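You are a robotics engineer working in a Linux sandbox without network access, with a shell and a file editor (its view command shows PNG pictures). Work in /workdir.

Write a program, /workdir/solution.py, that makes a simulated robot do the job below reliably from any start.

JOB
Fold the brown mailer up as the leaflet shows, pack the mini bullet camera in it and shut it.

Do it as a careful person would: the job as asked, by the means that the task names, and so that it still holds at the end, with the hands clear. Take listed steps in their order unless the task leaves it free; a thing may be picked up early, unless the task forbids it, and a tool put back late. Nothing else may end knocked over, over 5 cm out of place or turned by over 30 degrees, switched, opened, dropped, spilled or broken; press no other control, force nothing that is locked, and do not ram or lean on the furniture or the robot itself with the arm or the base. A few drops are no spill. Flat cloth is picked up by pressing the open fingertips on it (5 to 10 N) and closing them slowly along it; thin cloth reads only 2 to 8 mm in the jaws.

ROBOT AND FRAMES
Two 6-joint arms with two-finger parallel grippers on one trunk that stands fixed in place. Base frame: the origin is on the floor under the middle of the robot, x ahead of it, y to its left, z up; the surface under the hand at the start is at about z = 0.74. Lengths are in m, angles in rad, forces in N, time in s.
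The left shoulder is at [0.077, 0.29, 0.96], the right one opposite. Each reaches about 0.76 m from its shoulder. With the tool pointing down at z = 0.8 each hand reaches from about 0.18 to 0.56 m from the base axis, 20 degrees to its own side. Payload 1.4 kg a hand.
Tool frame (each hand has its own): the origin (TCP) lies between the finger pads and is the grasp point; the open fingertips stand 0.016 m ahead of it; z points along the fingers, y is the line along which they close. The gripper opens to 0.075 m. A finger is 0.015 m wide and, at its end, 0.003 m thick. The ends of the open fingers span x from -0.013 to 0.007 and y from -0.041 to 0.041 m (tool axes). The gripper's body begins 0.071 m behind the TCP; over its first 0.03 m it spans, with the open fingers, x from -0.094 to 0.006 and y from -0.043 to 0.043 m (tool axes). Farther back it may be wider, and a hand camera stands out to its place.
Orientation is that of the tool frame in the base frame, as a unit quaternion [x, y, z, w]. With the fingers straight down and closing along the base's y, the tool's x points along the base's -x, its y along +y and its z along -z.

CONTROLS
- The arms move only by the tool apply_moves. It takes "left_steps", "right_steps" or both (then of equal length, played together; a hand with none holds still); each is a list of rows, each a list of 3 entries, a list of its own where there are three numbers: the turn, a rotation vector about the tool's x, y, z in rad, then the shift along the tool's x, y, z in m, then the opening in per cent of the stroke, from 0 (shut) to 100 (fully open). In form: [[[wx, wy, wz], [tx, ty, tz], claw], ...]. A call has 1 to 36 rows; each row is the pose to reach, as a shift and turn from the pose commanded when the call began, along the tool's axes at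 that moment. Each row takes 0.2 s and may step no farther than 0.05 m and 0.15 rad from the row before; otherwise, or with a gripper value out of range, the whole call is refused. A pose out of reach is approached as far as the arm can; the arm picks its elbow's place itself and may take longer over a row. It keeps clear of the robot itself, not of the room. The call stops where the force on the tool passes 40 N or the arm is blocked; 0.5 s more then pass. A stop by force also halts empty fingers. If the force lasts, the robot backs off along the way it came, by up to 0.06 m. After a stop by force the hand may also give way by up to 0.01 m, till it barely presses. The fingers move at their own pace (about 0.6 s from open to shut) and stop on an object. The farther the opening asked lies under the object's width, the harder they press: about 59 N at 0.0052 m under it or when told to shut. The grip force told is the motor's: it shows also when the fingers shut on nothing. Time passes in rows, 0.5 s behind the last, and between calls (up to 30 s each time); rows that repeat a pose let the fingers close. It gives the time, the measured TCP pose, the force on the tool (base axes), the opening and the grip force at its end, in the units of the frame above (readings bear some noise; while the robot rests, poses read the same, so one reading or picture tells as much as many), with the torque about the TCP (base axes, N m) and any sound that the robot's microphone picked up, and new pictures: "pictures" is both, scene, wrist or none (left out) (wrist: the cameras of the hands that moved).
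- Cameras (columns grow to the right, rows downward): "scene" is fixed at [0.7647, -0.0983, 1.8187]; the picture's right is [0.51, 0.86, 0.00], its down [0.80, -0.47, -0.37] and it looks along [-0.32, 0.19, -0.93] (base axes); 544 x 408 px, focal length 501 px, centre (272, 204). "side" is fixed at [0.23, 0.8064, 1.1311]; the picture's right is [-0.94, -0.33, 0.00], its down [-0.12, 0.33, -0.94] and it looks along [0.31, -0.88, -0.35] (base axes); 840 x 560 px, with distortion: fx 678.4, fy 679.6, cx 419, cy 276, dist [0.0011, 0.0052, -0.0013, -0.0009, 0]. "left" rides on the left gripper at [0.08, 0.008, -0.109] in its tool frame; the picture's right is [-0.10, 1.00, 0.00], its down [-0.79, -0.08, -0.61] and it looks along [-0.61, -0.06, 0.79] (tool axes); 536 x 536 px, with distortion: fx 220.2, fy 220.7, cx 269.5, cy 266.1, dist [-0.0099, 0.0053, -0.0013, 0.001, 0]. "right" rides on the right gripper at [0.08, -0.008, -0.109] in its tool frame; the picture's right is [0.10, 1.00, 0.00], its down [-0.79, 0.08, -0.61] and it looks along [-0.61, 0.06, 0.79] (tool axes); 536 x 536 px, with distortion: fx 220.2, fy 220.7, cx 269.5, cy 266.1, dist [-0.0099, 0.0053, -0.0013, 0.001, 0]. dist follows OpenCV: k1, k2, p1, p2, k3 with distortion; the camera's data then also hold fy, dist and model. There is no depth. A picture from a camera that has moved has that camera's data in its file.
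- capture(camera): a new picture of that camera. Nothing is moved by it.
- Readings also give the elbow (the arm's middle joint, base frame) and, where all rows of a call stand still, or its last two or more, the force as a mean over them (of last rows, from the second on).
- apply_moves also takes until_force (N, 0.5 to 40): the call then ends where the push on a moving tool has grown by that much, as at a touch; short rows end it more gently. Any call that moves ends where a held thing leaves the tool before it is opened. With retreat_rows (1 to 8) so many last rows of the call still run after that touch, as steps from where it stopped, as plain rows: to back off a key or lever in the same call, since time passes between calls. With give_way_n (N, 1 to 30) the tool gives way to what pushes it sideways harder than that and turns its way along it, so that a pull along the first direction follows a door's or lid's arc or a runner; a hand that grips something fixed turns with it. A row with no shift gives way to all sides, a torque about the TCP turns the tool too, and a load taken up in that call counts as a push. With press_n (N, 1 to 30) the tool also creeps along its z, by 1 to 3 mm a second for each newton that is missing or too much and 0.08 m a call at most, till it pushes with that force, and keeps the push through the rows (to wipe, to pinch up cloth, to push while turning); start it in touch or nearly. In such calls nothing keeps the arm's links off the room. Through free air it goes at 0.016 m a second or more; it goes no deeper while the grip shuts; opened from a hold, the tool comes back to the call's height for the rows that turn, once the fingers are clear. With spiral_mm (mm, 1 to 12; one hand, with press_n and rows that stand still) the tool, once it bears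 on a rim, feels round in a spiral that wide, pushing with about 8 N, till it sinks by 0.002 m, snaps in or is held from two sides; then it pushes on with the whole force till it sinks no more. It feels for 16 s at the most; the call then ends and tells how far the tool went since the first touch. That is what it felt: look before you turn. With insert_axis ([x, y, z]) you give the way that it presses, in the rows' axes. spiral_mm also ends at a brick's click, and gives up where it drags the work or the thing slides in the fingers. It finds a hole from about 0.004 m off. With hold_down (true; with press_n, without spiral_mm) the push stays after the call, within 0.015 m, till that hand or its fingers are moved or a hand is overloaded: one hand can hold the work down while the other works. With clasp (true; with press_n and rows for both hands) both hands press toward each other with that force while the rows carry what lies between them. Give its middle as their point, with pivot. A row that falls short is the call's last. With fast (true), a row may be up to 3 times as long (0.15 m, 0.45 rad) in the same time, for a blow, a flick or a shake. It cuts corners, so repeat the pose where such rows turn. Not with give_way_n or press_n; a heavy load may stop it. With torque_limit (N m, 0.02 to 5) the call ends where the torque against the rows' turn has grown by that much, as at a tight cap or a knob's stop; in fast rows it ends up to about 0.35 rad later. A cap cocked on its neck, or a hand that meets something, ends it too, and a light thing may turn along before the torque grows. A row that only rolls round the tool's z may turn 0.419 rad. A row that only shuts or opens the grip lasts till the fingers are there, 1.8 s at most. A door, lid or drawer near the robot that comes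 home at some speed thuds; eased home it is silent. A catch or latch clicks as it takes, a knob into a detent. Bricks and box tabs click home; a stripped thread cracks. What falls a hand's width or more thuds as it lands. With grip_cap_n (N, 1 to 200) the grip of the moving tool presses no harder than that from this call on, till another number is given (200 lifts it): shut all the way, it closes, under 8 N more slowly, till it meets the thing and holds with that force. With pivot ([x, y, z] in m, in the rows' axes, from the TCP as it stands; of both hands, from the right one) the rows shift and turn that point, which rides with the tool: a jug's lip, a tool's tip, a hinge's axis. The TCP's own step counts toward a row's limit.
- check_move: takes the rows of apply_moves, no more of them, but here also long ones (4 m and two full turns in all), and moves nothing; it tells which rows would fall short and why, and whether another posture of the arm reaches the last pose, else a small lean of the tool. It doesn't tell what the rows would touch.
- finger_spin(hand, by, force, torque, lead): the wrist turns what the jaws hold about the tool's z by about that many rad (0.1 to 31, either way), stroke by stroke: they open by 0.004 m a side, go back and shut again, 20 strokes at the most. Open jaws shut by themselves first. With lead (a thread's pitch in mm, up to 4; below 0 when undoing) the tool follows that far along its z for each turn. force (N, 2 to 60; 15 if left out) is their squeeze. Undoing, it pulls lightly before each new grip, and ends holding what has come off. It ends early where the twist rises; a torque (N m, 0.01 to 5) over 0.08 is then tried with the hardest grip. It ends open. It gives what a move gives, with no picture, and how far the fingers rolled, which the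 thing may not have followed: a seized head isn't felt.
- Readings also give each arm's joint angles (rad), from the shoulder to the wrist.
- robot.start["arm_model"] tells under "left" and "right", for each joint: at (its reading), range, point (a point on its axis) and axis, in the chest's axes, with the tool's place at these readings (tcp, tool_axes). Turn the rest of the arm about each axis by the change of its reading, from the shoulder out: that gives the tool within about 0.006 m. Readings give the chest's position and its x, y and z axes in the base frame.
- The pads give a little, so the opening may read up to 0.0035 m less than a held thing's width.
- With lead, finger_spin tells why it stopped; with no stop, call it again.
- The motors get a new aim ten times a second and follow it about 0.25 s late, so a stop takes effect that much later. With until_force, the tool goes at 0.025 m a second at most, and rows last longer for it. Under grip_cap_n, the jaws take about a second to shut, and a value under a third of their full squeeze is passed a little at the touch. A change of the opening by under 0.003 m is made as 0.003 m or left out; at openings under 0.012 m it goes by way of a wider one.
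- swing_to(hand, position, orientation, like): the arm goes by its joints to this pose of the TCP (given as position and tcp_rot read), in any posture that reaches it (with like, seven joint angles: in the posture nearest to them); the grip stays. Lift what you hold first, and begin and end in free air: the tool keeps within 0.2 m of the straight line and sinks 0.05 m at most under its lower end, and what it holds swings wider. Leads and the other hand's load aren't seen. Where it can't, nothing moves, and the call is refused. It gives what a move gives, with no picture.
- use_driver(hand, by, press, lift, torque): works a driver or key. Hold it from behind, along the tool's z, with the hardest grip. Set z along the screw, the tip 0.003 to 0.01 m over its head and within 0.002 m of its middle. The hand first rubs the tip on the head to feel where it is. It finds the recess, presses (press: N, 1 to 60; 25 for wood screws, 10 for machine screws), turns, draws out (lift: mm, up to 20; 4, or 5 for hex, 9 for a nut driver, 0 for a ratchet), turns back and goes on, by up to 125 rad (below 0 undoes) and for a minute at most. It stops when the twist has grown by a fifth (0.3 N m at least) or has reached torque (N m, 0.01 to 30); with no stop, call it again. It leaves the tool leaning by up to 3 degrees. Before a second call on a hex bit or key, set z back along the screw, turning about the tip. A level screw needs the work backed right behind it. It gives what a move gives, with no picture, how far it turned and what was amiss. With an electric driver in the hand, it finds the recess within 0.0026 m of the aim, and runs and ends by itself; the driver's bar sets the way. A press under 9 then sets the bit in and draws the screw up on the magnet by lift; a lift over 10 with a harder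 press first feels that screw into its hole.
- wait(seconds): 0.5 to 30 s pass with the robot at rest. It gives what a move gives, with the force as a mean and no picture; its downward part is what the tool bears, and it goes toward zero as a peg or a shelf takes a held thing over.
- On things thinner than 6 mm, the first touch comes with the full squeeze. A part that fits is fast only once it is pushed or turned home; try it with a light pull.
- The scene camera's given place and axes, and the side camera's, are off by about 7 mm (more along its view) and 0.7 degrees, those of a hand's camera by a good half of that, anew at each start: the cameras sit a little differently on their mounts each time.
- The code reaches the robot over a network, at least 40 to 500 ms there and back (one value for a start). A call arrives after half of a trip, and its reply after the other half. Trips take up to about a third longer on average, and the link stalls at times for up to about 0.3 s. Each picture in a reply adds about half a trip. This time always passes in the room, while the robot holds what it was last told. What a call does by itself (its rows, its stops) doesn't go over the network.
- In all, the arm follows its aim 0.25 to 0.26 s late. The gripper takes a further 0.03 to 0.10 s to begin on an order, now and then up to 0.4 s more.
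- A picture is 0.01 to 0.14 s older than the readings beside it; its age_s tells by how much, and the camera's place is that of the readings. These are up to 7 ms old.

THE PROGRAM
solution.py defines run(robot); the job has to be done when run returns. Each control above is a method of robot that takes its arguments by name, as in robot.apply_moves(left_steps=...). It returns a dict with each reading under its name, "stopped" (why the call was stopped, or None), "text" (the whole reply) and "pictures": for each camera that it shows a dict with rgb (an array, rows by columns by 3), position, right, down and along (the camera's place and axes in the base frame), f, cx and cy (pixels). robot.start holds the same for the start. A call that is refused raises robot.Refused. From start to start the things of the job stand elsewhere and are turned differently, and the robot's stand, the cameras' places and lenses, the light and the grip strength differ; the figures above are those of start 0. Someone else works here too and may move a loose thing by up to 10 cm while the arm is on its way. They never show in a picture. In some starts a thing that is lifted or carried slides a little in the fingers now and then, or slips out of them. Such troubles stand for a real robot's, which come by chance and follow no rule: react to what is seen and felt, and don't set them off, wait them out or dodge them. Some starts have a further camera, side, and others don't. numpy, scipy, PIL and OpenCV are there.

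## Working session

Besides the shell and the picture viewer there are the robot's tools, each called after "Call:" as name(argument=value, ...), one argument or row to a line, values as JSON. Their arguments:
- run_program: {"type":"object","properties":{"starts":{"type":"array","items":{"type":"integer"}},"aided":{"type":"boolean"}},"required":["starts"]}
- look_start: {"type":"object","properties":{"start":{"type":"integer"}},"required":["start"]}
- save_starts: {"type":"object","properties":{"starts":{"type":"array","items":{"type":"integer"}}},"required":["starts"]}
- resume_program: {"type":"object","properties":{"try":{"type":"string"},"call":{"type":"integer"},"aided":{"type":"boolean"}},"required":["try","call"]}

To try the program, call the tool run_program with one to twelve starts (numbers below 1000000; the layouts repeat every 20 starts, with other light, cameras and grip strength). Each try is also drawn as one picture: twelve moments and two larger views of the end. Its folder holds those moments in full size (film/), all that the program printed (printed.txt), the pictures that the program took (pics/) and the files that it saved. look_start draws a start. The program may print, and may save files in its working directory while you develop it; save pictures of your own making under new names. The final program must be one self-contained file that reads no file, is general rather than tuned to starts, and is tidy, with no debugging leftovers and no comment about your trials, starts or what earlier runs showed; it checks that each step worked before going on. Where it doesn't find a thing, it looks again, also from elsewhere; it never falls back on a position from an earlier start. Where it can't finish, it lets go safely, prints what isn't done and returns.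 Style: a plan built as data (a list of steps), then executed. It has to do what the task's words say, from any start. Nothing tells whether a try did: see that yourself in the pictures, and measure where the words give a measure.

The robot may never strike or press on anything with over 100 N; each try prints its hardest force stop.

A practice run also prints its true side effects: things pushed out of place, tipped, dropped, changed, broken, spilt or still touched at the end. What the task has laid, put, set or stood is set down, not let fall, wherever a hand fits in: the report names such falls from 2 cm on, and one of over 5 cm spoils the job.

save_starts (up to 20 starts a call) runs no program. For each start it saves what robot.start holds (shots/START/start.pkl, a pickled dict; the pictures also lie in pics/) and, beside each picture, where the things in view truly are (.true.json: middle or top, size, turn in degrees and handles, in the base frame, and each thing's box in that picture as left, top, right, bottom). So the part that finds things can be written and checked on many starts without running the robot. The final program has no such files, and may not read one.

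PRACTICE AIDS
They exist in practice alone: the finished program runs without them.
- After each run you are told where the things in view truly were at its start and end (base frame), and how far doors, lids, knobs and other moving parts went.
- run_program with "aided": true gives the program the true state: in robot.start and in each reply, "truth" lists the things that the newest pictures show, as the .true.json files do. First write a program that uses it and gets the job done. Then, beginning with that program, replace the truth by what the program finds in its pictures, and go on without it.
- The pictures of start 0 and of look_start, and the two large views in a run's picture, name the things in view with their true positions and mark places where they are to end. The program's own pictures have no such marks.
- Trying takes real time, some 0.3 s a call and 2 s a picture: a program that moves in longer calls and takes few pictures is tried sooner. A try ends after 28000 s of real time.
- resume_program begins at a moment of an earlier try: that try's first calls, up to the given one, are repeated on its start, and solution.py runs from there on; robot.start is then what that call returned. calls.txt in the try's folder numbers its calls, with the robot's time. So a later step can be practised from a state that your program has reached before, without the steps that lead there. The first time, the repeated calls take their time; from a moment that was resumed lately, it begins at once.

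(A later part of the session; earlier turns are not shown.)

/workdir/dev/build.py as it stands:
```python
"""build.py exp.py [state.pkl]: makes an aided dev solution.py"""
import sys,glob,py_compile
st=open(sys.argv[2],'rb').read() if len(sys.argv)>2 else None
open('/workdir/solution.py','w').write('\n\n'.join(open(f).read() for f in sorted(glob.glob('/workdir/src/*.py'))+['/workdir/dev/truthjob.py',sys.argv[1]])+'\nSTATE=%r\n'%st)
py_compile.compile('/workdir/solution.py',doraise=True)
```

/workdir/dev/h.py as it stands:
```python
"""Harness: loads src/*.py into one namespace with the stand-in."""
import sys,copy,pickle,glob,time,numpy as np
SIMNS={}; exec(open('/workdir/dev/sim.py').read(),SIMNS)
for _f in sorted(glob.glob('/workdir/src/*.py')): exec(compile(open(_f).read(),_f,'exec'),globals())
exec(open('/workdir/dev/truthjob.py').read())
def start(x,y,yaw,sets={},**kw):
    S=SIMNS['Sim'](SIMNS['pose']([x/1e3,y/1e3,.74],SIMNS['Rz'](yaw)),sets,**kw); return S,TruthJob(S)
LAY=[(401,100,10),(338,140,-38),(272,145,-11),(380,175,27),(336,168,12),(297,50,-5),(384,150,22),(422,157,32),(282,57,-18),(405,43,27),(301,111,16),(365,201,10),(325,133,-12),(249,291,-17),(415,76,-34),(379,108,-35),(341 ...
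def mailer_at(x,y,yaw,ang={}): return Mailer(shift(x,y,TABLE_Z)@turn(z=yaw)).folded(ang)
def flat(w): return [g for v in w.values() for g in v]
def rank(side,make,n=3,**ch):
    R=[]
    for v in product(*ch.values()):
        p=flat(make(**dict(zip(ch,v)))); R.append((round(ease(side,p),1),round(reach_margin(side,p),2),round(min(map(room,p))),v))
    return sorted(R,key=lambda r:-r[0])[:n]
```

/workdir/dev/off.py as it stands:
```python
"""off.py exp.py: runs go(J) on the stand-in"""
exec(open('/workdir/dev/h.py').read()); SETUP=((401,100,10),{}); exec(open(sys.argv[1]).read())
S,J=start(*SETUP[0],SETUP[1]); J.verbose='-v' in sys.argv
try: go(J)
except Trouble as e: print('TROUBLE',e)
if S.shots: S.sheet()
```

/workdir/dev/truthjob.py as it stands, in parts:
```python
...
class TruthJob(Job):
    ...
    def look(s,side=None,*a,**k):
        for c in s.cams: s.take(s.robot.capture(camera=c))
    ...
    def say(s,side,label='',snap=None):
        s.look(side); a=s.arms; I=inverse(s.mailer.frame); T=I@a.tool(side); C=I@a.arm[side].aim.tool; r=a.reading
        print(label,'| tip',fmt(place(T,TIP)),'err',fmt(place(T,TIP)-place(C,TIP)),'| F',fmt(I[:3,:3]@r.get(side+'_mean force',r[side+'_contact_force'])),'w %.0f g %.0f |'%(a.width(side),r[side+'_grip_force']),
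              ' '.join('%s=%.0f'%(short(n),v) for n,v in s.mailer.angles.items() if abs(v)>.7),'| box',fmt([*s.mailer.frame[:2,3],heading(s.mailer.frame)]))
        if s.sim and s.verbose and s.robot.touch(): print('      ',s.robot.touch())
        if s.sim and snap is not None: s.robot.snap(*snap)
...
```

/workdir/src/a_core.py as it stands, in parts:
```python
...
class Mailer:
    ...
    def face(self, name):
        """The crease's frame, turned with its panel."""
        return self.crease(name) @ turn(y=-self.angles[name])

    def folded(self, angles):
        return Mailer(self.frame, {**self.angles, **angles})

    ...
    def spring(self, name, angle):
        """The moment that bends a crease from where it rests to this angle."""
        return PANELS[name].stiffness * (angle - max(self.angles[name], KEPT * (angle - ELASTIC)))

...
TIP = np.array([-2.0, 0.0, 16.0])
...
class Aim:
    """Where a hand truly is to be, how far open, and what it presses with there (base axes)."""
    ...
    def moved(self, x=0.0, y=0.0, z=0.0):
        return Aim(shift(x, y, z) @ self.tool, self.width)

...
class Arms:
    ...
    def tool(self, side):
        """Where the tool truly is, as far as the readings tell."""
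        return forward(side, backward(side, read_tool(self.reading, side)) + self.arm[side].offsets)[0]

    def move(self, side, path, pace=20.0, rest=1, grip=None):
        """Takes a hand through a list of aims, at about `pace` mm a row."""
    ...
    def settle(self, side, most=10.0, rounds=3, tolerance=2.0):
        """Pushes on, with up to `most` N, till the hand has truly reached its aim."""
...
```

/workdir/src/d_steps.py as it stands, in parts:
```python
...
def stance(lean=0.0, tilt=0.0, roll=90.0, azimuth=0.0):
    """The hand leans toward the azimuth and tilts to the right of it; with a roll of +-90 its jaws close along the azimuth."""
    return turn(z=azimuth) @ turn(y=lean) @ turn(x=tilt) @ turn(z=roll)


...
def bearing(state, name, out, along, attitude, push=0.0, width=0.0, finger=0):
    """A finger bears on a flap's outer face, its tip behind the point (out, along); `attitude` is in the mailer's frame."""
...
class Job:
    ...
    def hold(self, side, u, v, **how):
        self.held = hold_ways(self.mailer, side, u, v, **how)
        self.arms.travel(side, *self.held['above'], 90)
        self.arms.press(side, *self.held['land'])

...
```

```bash
cd /workdir
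cat > dev/x6.py <<'E'
def go(J):
    J.look(); a=J.arms; m=J.mailer.folded({}); n='front wall'
    if J.sim: J.hold('right',15,40)
    def at(angle,push=True):
        g=bearing(m.folded({n:angle}),n,42,-48,stance(np.interp(angle,(30,70,130),(-27,-12,-5)),-22,-90),0)
        if push:
            M=max(m.spring(n,angle),0)/46; nrm=m.folded({n:angle}).face(n)[:3,2]; way=nrm+np.interp(angle,(110,150),(0,1))*np.array([0,0,-1.]); F=way*M/(way@nrm)
            g=Aim(g.tool,0,F,np.cross(g.tool[:3,:3]@TIP,F))
        return g
    a.move('left',[at(69).moved(-12,0,30),at(69).moved(-12)]+[at(x) for x in range(69,131,7)]); J.say('left','130')
    for x in(140,150,158,166):
        a.move('left',[at(x)]); J.say('left','%d'%x)
    a.settle('left',20); J.say('left','settled')
    a.move('left',[at(x,False) for x in(150,130,115,100,85)]+[at(75,False).moved(-10),at(75,False).moved(-10,0,50)]); J.say('left','free')
SETUP=((422,11,-12),{'front wall':69,'back wall':58})
E
python dev/off.py dev/x6.py | cut -c1-150|head -12; python dev/build.py dev/x6.py runs/031_start0/state_front.pkl
```

```text
130 | tip -44 48 41 err -8 1 2 | F -14 1 10 w -3 g 34 | fw=110 bw=56 l=-1 | box 423 11 -12
140 | tip -36 48 38 err -10 1 5 | F -13 1 15 w -3 g 34 | fw=122 bw=56 l=-1 | box 423 11 -12
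150 | tip -31 48 34 err -9 1 7 | F -12 2 17 w -3 g 35 | fw=132 bw=56 l=-1 lfe=-1 rfe=-1 | box 423 11 -12
158 | tip -29 48 33 err -11 1 11 | F -12 2 20 w -3 g 35 | fw=135 bw=56 l=-1 lfe=-4 rfe=-4 | box 423 11 -12
166 | tip -29 48 32 err -13 0 16 | F -12 3 23 w -3 g 35 | fw=136 bw=56 l=-1 lfe=-5 rfe=-5 | box 423 11 -12
settled | tip -28 48 31 err -11 0 15 | F -9 4 32 w -3 g 33 | fw=138 bw=56 l=-1 lfe=-9 rfe=-9 | box 424 10 -13
free | tip -83 45 91 err 0 0 1 | F 1 1 -4 w -3 g 36 | fw=76 bw=56 l=-1 | box 424 10 -13
```

Call:
resume_program(
  try="031_start0",
  call=101,
  aided=true,
)

```text
start 0: the program ran to its end; ended at 162 s after 17 calls; force stops 0; side effects: mailer is still touched; picture: runs/032_start0/film.png
truly, at the start (base frame, m): brown mailer middle [0.401, 0.1, 0.741], turned -80.0 degrees; mini bullet camera middle [0.537, -0.235, 0.761], turned 145.0 degrees; brown mailer inside top [0.405, 0.101, 0.743], turned -80.0 degrees; brown mailer front wall middle [0.319, 0.086, 0.741], turned to 0.0 degrees (shut 90.0, open 0.0); brown mailer left front ear middle [0.301, 0.199, 0.741], turned to -0.0 degrees (shut 90.0, open 0.0); brown mailer left outer wall middle [0.38, 0.221, 0.741], turned to -0.0 degrees (shut 90.0, open 0.0); brown mailer right front ear middle [0.339, -0.025, 0.741], turned to -0.0 degrees (shut 90.0, open 0.0); brown mailer left wall top middle [0.375, 0.253, 0.741], turned to 0.0 degrees (shut 90.0, open 0.0); brown mailer back wall middle [0.483, 0.114, 0.741], turned to -0.0 degrees (shut 90.0, open 0.0); brown mailer left inner wall middle [0.369, 0.284, 0.741], turned to 0.0 degrees (shut 90.0, open 0.0); brown mailer right outer wall middle [0.421, -0.02, 0.741], turned to -0.0 degrees (shut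 90.0, open 0.0); brown mailer left back ear middle [0.462, 0.226, 0.741], turned to 0.0 degrees (shut 90.0, open 0.0); brown mailer right wall top middle [0.427, -0.052, 0.741], turned to 0.0 degrees (shut 90.0, open 0.0); brown mailer right back ear middle [0.5, 0.002, 0.741], turned to 0.0 degrees (shut 90.0, open 0.0); brown mailer right inner wall middle [0.432, -0.084, 0.741], turned to 0.0 degrees (shut 90.0, open 0.0); brown mailer lid middle [0.563, 0.128, 0.741], turned to -0.0 degrees (shut 90.0, open 0.0)
truly, at the end (base frame, m): brown mailer middle [0.422, 0.011, 0.741], turned -102.0 degrees; mini bullet camera middle [0.537, -0.235, 0.761], turned 145.0 degrees; brown mailer inside top [0.426, 0.01, 0.743], turned -102.0 degrees; brown mailer right outer wall middle [0.397, -0.109, 0.742], turned to 0.0 degrees (shut 90.0, open 0.0); brown mailer back wall middle [0.49, -0.003, 0.766], turned to 58.5 degrees (shut 90.0, open 0.0); brown mailer right back ear middle [0.466, -0.114, 0.765], turned to 0.2 degrees (shut 90.0, open 0.0); brown mailer front wall middle [0.354, 0.025, 0.766], turned to 56.7 degrees (shut 90.0, open 0.0); brown mailer right front ear middle [0.331, -0.086, 0.764], turned to -1.3 degrees (shut 90.0, open 0.0); brown mailer left front ear middle [0.377, 0.137, 0.764], turned to -1.3 degrees (shut 90.0, open 0.0); brown mailer right wall top middle [0.391, -0.14, 0.742], turned to 0.2 degrees (shut 90.0, open 0.0); brown mailer right lid wing middle [0.512, -0.113, 0.836], turned to 0.2 degrees (shut 90.0, open 0.0); brown mailer right inner wall middle [0.385, -0.172, 0.742], turned to 0.2 degrees (shut 90.0, open 0.0); brown mailer lid middle [0.532, -0.012, 0.835], turned to -1.0 degrees (shut 90.0, open 0.0); brown mailer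 left outer wall middle [0.447, 0.131, 0.742], turned to 0.1 degrees (shut 90.0, open 0.0); brown mailer left wall top middle [0.454, 0.163, 0.742], turned to 0.8 degrees (shut 90.0, open 0.0); brown mailer left back ear middle [0.505, 0.109, 0.769], turned to 20.3 degrees (shut 90.0, open 0.0)
truly, parts that move: brown mailer front wall turns from 90 (shut) to 0 (open) degrees: 0 at the start, 0 to 135 on the way, 56.7 at the end; brown mailer left front ear turns from 90 (shut) to 0 (open) degrees: -0 at the start, -1.3 to 1.3 on the way, -1.3 at the end; brown mailer left outer wall turns from 90 (shut) to 0 (open) degrees: -0 at the start, -0 to 0.8 on the way, 0.1 at the end; brown mailer right front ear turns from 90 (shut) to 0 (open) degrees: -0 at the start, -1.3 to 0.2 on the way, -1.3 at the end; brown mailer left wall top turns from 90 (shut) to 0 (open) degrees: 0 at the start, 0 to 0.9 on the way, 0.8 at the end; brown mailer back wall turns from 90 (shut) to 0 (open) degrees: -0 at the start, -0 to 69.1 on the way, 58.5 at the end; brown mailer left inner wall turns from 90 (shut) to 0 (open) degrees: 0 at the start, 0 to 0 on the way, -0 at the end; brown mailer right outer wall turns from 90 (shut) to 0 (open) degrees: -0 at the start, -0 to 0.4 on the way, 0 at the end
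130 | tip -6 52 37 err 28 4 -1 | F -2 0 1 w 0 g 0 | fw=69 bw=58 l=-1 lfe=-1 lbe=20 lwt=1 llw=-8 rfe=-1 | box 422 11 -12
140 | tip -15 56 21 err 10 8 -11 | F -3 2 2 w 0 g 0 | fw=69 bw=58 l=-1 lfe=-1 lbe=20 lwt=1 llw=-8 rfe=-1 | box 422 11 -12
150 | tip -18 56 15 err 3 8 -11 | F -6 2 5 w 0 g 0 | fw=69 bw=58 l=-1 lfe=-1 lbe=20 lwt=1 llw=-8 rfe=-1 | box 422 11 -12
158 | tip -19 54 14 err -2 6 -7 | F -5 4 8 w 0 g 0 | fw=69 bw=58 l=-1 lfe=-1 lbe=20 lwt=1 llw=-8 rfe=-1 | box 422 11 -12
166 | tip -20 52 13 err -6 4 -3 | F -7 5 11 w 0 g 0 | fw=69 bw=58 l=-1 lfe=-1 lbe=20 lwt=1 llw=-8 rfe=-1 | box 422 11 -12
settled | tip -18 56 13 err -3 8 -3 | F -3 7 6 w 0 g 0 | fw=69 bw=58 l=-1 lfe=-1 lbe=20 lwt=1 llw=-8 rfe=-1 | box 422 11 -12
free | tip -82 46 90 err -1 0 -1 | F -1 1 -1 w 0 g 0 | fw=57 bw=58 l=-1 lfe=-1 lbe=20 lwt=1 llw=-8 rfe=-1 | box 422 11 -12
```

```bash
cd /workdir; ls; ls src dev; wc -l src/* dev/*.py
```

```text
__pycache__
dev
pics
runs
shots
solution.py
src
start0
dev:
a3.py
a4.py
a5.py
build.py
crop.py
dry.py
e1.py
e10.py
e11.py
e12.py
e13.py
e14.py
e15.py
e2.py
e3.py
e4.py
e5.py
e6.py
e7.py
e8.py
e9.py
fits.pkl
geo.py
grip.png
h.py
kin0.py
leaf.png
lg.py
lg2.py
lib.py
lib1.py
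m.png
mc.py
mk.sh
mont.py
off.py
ortho.png
rect.png
scenes0.png
scenes1.png
sides.png
sim.py
sum.py
t1.py
truthjob.py
vis.py
x1.py
x2.py
x3.py
x4.py
x5.py
x6.py

src:
a_core.py
d_steps.py
  395 src/a_core.py
  233 src/d_steps.py
   18 dev/a3.py
   50 dev/a4.py
   19 dev/a5.py
    5 dev/build.py
    9 dev/crop.py
   27 dev/dry.py
   14 dev/e1.py
   16 dev/e10.py
   23 dev/e11.py
   16 dev/e12.py
   19 dev/e13.py
   17 dev/e14.py
   11 dev/e15.py
   13 dev/e2.py
   14 dev/e3.py
   18 dev/e4.py
   16 dev/e5.py
   15 dev/e6.py
   19 dev/e7.py
   22 dev/e8.py
   13 dev/e9.py
   20 dev/geo.py
   15 dev/h.py
   15 dev/kin0.py
   15 dev/lg.py
    7 dev/lg2.py
  125 dev/lib.py
  137 dev/lib1.py
   18 dev/mc.py
   14 dev/mont.py
    6 dev/off.py
  125 dev/sim.py
    9 dev/sum.py
    8 dev/t1.py
   60 dev/truthjob.py
   12 dev/vis.py
    8 dev/x1.py
    7 dev/x2.py
   12 dev/x3.py
   13 dev/x4.py
   10 dev/x5.py
   15 dev/x6.py
 1653 total
```

```bash
cd /workdir; cat src/a_core.py
```

```text
"""Fold a roll-end mailer from its flat blank, pack the bullet camera and shut the lid.

Lengths are in mm, forces in N and angles in degrees unless a name says otherwise; joint angles are in rad.
The mailer's frame lies under the middle of its floor: u toward the lid, v to the left, z up.
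"""
from dataclasses import dataclass, field, replace
from functools import partial
from itertools import product

import cv2
import numpy as np
from scipy.spatial.transform import Rotation

# ---------------------------------------------------------------- geometry

TABLE_Z = 740.0
SIDES = {'left': 1, 'right': -1}
OTHER = {'left': 'right', 'right': 'left'}


class Trouble(Exception):
    """A step did not go as planned."""


def sin(degrees):
    return np.sin(np.radians(degrees))


def cos(degrees):
    return np.cos(np.radians(degrees))


def atan(y, x):
    return np.degrees(np.arctan2(y, x))


def rigid(position=(0, 0, 0), axes=np.eye(3)):
    frame = np.eye(4)
    frame[:3, :3], frame[:3, 3] = axes, position
    return frame


def shift(x=0.0, y=0.0, z=0.0):
    return rigid((x, y, z))


def turn(x=0.0, y=0.0, z=0.0):
    """The frame turned by this rotation vector."""
    return rigid(axes=cv2.Rodrigues(np.radians([x, y, z], dtype=float))[0])


def inverse(frame):
    return rigid(-frame[:3, :3].T @ frame[:3, 3], frame[:3, :3].T)


def place(frame, points):
    return np.asarray(points, float) @ frame[:3, :3].T + frame[:3, 3]


def rotvec(frame):
    return Rotation.from_matrix(frame[:3, :3]).as_rotvec(degrees=True)


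def heading(frame):
    return atan(frame[1, 0], frame[0, 0])


def gap(a, b):
    """Distance and angle between two frames."""
    step = inverse(a) @ b
    return np.linalg.norm(step[:3, 3]), np.linalg.norm(rotvec(step))


def between(a, b, part):
    step = inverse(a) @ b
    return a @ shift(*part * step[:3, 3]) @ turn(*part * rotvec(step))


# ---------------------------------------------------------------- the mailer

CARD = 2.8
CREASE_STIFFNESS = 0.0385   # N mm per degree and mm of crease
ELASTIC = 17.0              # a crease bent no farther than this springs back fully
KEPT = 0.63                 # the part of any further bend that stays


@dataclass
class Panel:
    parent: str
    crease: np.ndarray      # on the flat blank: x toward the panel, y along the crease, z out of the inner face
    outline: np.ndarray     # (u, v) on the flat blank

    def __post_init__(self):
        own = place(inverse(self.crease), np.c_[self.outline, np.zeros(len(self.outline))])
        self.length = own[:, 0].max()
        self.bounds = own[:, :2].min(axis=0), own[:, :2].max(axis=0)
        self.stiffness = CREASE_STIFFNESS * np.ptp(own[own[:, 0] < 1, 1])


def cut_pattern():
    def panel(parent, u, v, direction, outline):
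        return Panel(parent, shift(u, v, CARD / 2) @ turn(z=direction), np.array(outline, float))

    def mirrored(half):
        return half + [(u, -v) for u, v in half[::-1]]

    panels = {
        'floor': panel(None, 0, 0, 0, mirrored([(-54, 93.3), (54, 93.3)])),
        'front wall': panel('floor', -54, 0, 180, mirrored([(-112, 90), (-54, 90)])),
        'back wall': panel('floor', 54, 0, 0, mirrored([(54, 90), (112, 90)])),
        'lid': panel('back wall', 112, 0, 0, mirrored([(112, 82), (216.6, 82)])),
        'tuck flap': panel('lid', 216.6, 0, 0, mirrored([(216.6, 78), (250, 77), (262, 72), (267.5, 60)])),
    }
    ear = [(57, 90), (110, 90), (110, 113), (95, 138), (60, 138), (57, 135)]
    for side, s in SIDES.items():
        for name, parent, u, v, outline in [
            ('front ear', 'front wall', -83.5, 90, [(-u, v) for u, v in ear]),
            ('back ear', 'back wall', 83.5, 90, ear),
            ('outer wall', 'floor', 0, 93.3, [(-55, 93.3), (55, 93.3), (55, 151.3), (-55, 151.3)]),
            ('wall top', f'{side} outer wall', 0, 151.3, [(-51, 151.3), (51, 151.3), (51, 158), (-51, 158)]),
            ('inner wall', f'{side} wall top', 0, 158, [(-51, 158), (51, 158), (48, 213), (-48, 213)]),
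            ('lid wing', 'lid', 162, 82, [(114, 82), (120, 101), (136, 119), (160, 131), (193, 131), (210, 82)]),
        ]:
            panels[f'{side} {name}'] = panel(parent, u, s * v, s * 90, [(a, s * b) for a, b in outline])
    return panels


PANELS = cut_pattern()


@dataclass
class Mailer:
    frame: np.ndarray
    angles: dict = field(default_factory=lambda: dict.fromkeys(PANELS, 0.0))

    def carried(self, name):
        """Takes points of the flat blank to where this panel has carried them, in the base frame."""
        panel = PANELS[name]
        if panel.parent is None:
            return self.frame
        return self.crease(name) @ turn(y=-self.angles[name]) @ inverse(panel.crease)

    def crease(self, name):
        return self.carried(PANELS[name].parent) @ PANELS[name].crease

    def face(self, name):
        """The crease's frame, turned with its panel."""
        return self.crease(name) @ turn(y=-self.angles[name])

    def folded(self, angles):
        return Mailer(self.frame, {**self.angles, **angles})

    def toward(self, station, part):
        """The mailer so far on its way to a station (x, y, heading) on the table."""
        first = np.r_[self.frame[:2, 3], heading(self.frame)]
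        x, y, yaw = first + part * (station - first)
        return Mailer(shift(x, y, TABLE_Z) @ turn(z=yaw), self.angles)

    def spring(self, name, angle):
        """The moment that bends a crease from where it rests to this angle."""
        return PANELS[name].stiffness * (angle - max(self.angles[name], KEPT * (angle - ELASTIC)))

    def corners(self):
        return np.vstack([place(self.carried(name), np.c_[panel.outline, np.full(len(panel.outline), CARD / 2)])
                          for name, panel in PANELS.items()])


# ---------------------------------------------------------------- the arms

DOWN = rigid(axes=np.diag([-1.0, 1.0, -1.0]))
TIP = np.array([-2.0, 0.0, 16.0])
WRIST = np.array([-44.0, 0.0, -166.3])
HAND = np.array([*product((-94, 6), (-43, 43), (-71, -101)), *product((70, 105), (-22, 22), (-98, -135)),
                 *product((-78, -10), (-34, 34), (-200,))], float)
STAND_X, STAND_Z = 172.0, 902.0
STROKE = 75.0
ZERO = np.array([0, 0, 1, 1, 1, 0]) * np.pi / 2
LOWER = np.array([-2.583, -1.535, 0.4, -1.535, 0.035, -2.059])
UPPER = np.array([3.019, 2.059, 3.054, 1.535, 3.106, 2.059])
STIFFNESS = np.array([80, 80, 80, 10, 10, 10]) * 1000.0     # N mm / rad
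SAG = 3.0                           # how far the readings sink under a firm press
DEAD_BAND = np.array([4, 13, 9, 9, 9, 5.5]) / 1000


def forward(side, joints):
    """The tool's frame and its Jacobian."""
    s = SIDES[side]
    points = [(60, 919), (80, 960), (80, 1224), (325, 1284), (325, 1210), (325, 1210)]
    axes = [(0, 0, -s), (0, 1, 0), (0, 1, 0), (0, 1, 0), (s, 0, 0), (0, 0, s)]
    frame, lines = np.eye(4), []
    for (x, z), axis, angle in zip(points, np.array(axes), np.degrees(joints - ZERO)):
        lines.append((place(frame, (x, 300 * s, z)), frame[:3, :3] @ axis))
        frame = frame @ shift(x, 300 * s, z) @ turn(*axis * angle) @ shift(-x, -300 * s, -z)
    tool = frame @ shift(281, 300 * s, 1043.7) @ DOWN
    points, axes = np.swapaxes(lines, 0, 1)
    return tool, np.vstack([np.cross(axes, tool[:3, 3] - points).T, axes.T])


def backward(side, tool):
    """The joint angles for a tool frame; the elbow's is out of its range where the arm is too short."""
    s = SIDES[side]
    x, y, z = place(tool, WRIST) - (60, 300 * s, 960)
    azimuth = np.arctan2(y, x)
    m = turn(z=-np.degrees(azimuth)) @ tool @ DOWN
    pitch, lean, roll = np.arctan2(m[0, 2], m[2, 2]), -np.arcsin(m[1, 2]), np.arctan2(m[1, 0], m[1, 1])
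    out, up = np.hypot(x, y) - 20 + 74 * np.sin(pitch), z + 74 * np.cos(pitch)
    upper, fore, crank = 264, np.hypot(245, 60), np.arctan2(245, 60)
    bend = np.arccos(np.clip((out ** 2 + up ** 2 - upper ** 2 - fore ** 2) / (2 * upper * fore), -1, 1))
    shoulder = np.arctan2(out, up) - np.arctan2(fore * np.sin(bend), upper + fore * np.cos(bend))
    return ZERO + (-s * azimuth, shoulder, bend - crank, pitch - shoulder - bend + crank, s * lean, s * roll)


def margin(joints):
    return min((joints - LOWER).min(), (UPPER - joints).min())


@dataclass
class Aim:
    """Where a hand truly is to be, how far open, and what it presses with there (base axes)."""
    tool: np.ndarray
    width: float = 0.0
    force: np.ndarray = field(default_factory=lambda: np.zeros(3))
    moment: np.ndarray = field(default_factory=lambda: np.zeros(3))     # about the TCP, N mm

    def toward(self, other, part):
        mixed = [a + part * (b - a) for a, b in
                 [(self.width, other.width), (self.force, other.force), (self.moment, other.moment)]]
        return Aim(between(self.tool, other.tool, part), *mixed)

    def moved(self, x=0.0, y=0.0, z=0.0):
        return Aim(shift(x, y, z) @ self.tool, self.width)

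    def drawn_back(self, distance):
        return Aim(self.tool @ shift(z=-distance), self.width)

    def opened(self, width):
        return replace(self, width=width)


def aim(frame, point, attitude, width=0.0, finger=0, force=(0, 0, 0), moment=(0, 0, 0)):
    """Puts the middle of the fingertips, or the tip of the finger on that side of the tool's y, on a point.

    All is given in `frame`; `attitude` turns the hand from pointing down that frame's z.
    """
    tip = TIP + (0, finger * width / 2, 0)
    tool = frame @ shift(*point) @ attitude @ DOWN @ shift(*-tip)
    force = frame[:3, :3] @ force
    return Aim(tool, width, force, frame[:3, :3] @ moment + np.cross(tool[:3, :3] @ tip, force))


def motor_joints(side, goal, offsets=0.0):
    """The joint angles that reach an aim, and how far beyond them the soft joints must be told to go."""
    joints = backward(side, goal.tool)
    return joints - offsets, forward(side, joints)[1].T @ np.r_[goal.force, goal.moment] / STIFFNESS


def reach_margin(side, path):
    return min(margin(sum(motor_joints(side, goal))) for goal in path)


def room(goal):
    """How far the hand's body and camera keep from the table and from the robot's own stand."""
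    x, _, z = place(goal.tool, HAND).T
    return min(z.min() - TABLE_Z, np.maximum(x - STAND_X, z - STAND_Z).min())


def ease(side, path):
    """Above 1 where a way is well within reach and clear, below 0 where it cannot be gone."""
    return min(reach_margin(side, path) / 0.15, min(map(room, path)) / 20)


def easiest(side, make, **choices):
    """Of all ways that `make` lays out, the first that is easy to go, else the easiest."""
    best = (0.0, None, None)
    for values in product(*choices.values()):
        choice = dict(zip(choices, values))
        ways = make(**choice)
        score = ease(side, [goal for way in ways.values() for goal in way])
        if score > best[0]:
            best = (score, ways, choice)
        if score >= 1:
            break
    if best[1] is None:
        raise Trouble(f'the {side} arm cannot get there')
    return best[1]


def read_tool(reading, side):
    return rigid(np.multiply(reading[f'{side}_position'], 1000), Rotation.from_quat(reading[f'{side}_tcp_rot']).as_matrix())


class Arm:
    """Turns aims into commands: it allows for the joints' offsets, softness and friction."""

    def __init__(self, side, reading):
        self.side = side
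        self.offsets = np.zeros(6)      # true minus read joint angles
        self.rest_at(reading)

    def rest_at(self, reading):
        self.commanded = read_tool(reading, self.side)
        self.joints = backward(self.side, self.commanded)
        self.drag = np.zeros(6)         # the way each joint last moved
        self.aim = Aim(forward(self.side, self.joints + self.offsets)[0], reading[f'{self.side}_width'] * 1000)

    def command_for(self, goal):
        joints, give = motor_joints(self.side, goal, self.offsets)
        self.drag = np.clip(self.drag + (joints - self.joints) / 0.002, -1, 1)
        self.joints, self.aim = joints, goal
        return forward(self.side, np.clip(joints + give + DEAD_BAND * self.drag, LOWER + 0.004, UPPER - 0.004))[0]

    def row(self, command, width):
        step = inverse(self.commanded) @ command
        return [np.radians(rotvec(step)).tolist(), (step[:3, 3] / 1000).tolist(), float(np.clip(100 * width / STROKE, 0, 100))]


class Arms:
    def __init__(self, robot):
        self.robot = robot
        self.reading = robot.start
        self.arm = {side: Arm(side, robot.start) for side in SIDES}

    def width(self, side):
        return self.reading[f'{side}_width'] * 1000

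    def tool(self, side):
        """Where the tool truly is, as far as the readings tell."""
        return forward(side, backward(side, read_tool(self.reading, side)) + self.arm[side].offsets)[0]

    def move(self, side, path, pace=20.0, rest=1, grip=None):
        """Takes a hand through a list of aims, at about `pace` mm a row."""
        arm = self.arm[side]
        goals, last = [], arm.aim
        for goal in path:
            distance, angle = gap(last.tool, goal.tool)
            count = int(np.ceil(max(distance / pace, angle / (2 + pace / 5), np.linalg.norm(goal.force - last.force) / 4,
                                    abs(goal.width - last.width) / (2 * pace), 1)))
            goals += [last.toward(goal, (i + 1) / count) for i in range(count)]
            last = goal
        if reach_margin(side, goals) < -0.12:
            raise Trouble(f'the {side} arm cannot reach')
        rows, command = [], arm.commanded
        for goal in goals + [last] * rest:
            start, command = command, arm.command_for(goal)
            distance, angle = gap(start, command)
            count = int(np.ceil(max(distance / 47, angle / 8.3, 1)))
            rows += [(between(start, command, (i + 1) / count), goal.width) for i in range(count)]
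        for first in range(0, len(rows), 36):
            part = rows[first:first + 36]
            options = {f'{side}_steps': [arm.row(*row) for row in part]}
            if grip:
                options['grip_cap_n'] = grip
            self.reading = self.robot.apply_moves(**options)
            arm.commanded = part[-1][0]
            if self.reading['stopped'] or 'out of reach' in self.reading['text']:
                arm.rest_at(self.reading)
                raise Trouble(f'the {side} arm was stopped: {self.reading["stopped"] or [l for l in self.reading["text"].splitlines() if "reach" in l]}')

    def settle(self, side, most=10.0, rounds=3, tolerance=2.0):
        """Pushes on, with up to `most` N, till the hand has truly reached its aim."""
        arm = self.arm[side]
        for _ in range(rounds):
            goal = arm.aim
            if np.linalg.norm(place(goal.tool, TIP) - place(self.tool(side), TIP)) < tolerance:
                return
            joints = backward(side, goal.tool)
            missing = joints - backward(side, self.tool(side))
            loaded = missing * arm.drag > 0
            arm.drag = np.where(np.abs(missing) > 0.002, np.sign(missing), arm.drag)
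            load = np.r_[goal.force, goal.moment] + np.linalg.solve(forward(side, joints)[1].T, STIFFNESS * missing * loaded)
            load *= most / max(most, np.linalg.norm(load[:3]))
            self.move(side, [replace(goal, force=load[:3], moment=load[3:])])

    def press(self, side, goal):
        """Sets the fingertips down at an aim, and only then builds up its force. Tells how much higher they met something."""
        free = Aim(goal.tool, goal.width)
        self.move(side, [free.moved(z=9)], pace=15, rest=0)
        self.settle(side, 3, 1)
        self.move(side, [free.moved(z=-6)], pace=5)
        higher = np.clip((self.tool(side) - goal.tool)[2, 3] - SAG, -10, 6)
        self.move(side, [replace(goal, tool=shift(z=higher) @ goal.tool)])
        return higher

    def travel(self, side, goal, clearance=0.0):
        """Goes to an aim through free air, by the joints, with the fingertips at least that high on the way."""
        here = self.arm[side].aim
        ends = [backward(side, end.tool) for end in (here, goal)]
        distance, angle = gap(here.tool, goal.tool)
        count = int(np.ceil(max(distance / 40, np.abs(ends[1] - ends[0]).max() / 0.12, 2)))
        path = []
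        for part in np.arange(1, count) / count:
            tool = forward(side, ends[0] + part * (ends[1] - ends[0]))[0]
            floor = max(TABLE_Z + clearance, min(place(end.tool, TIP)[2] for end in (here, goal)))
            path.append(Aim(shift(z=max(0, floor - place(tool, TIP)[2])) @ tool, goal.width))
        self.move(side, path + [goal], pace=45)
```

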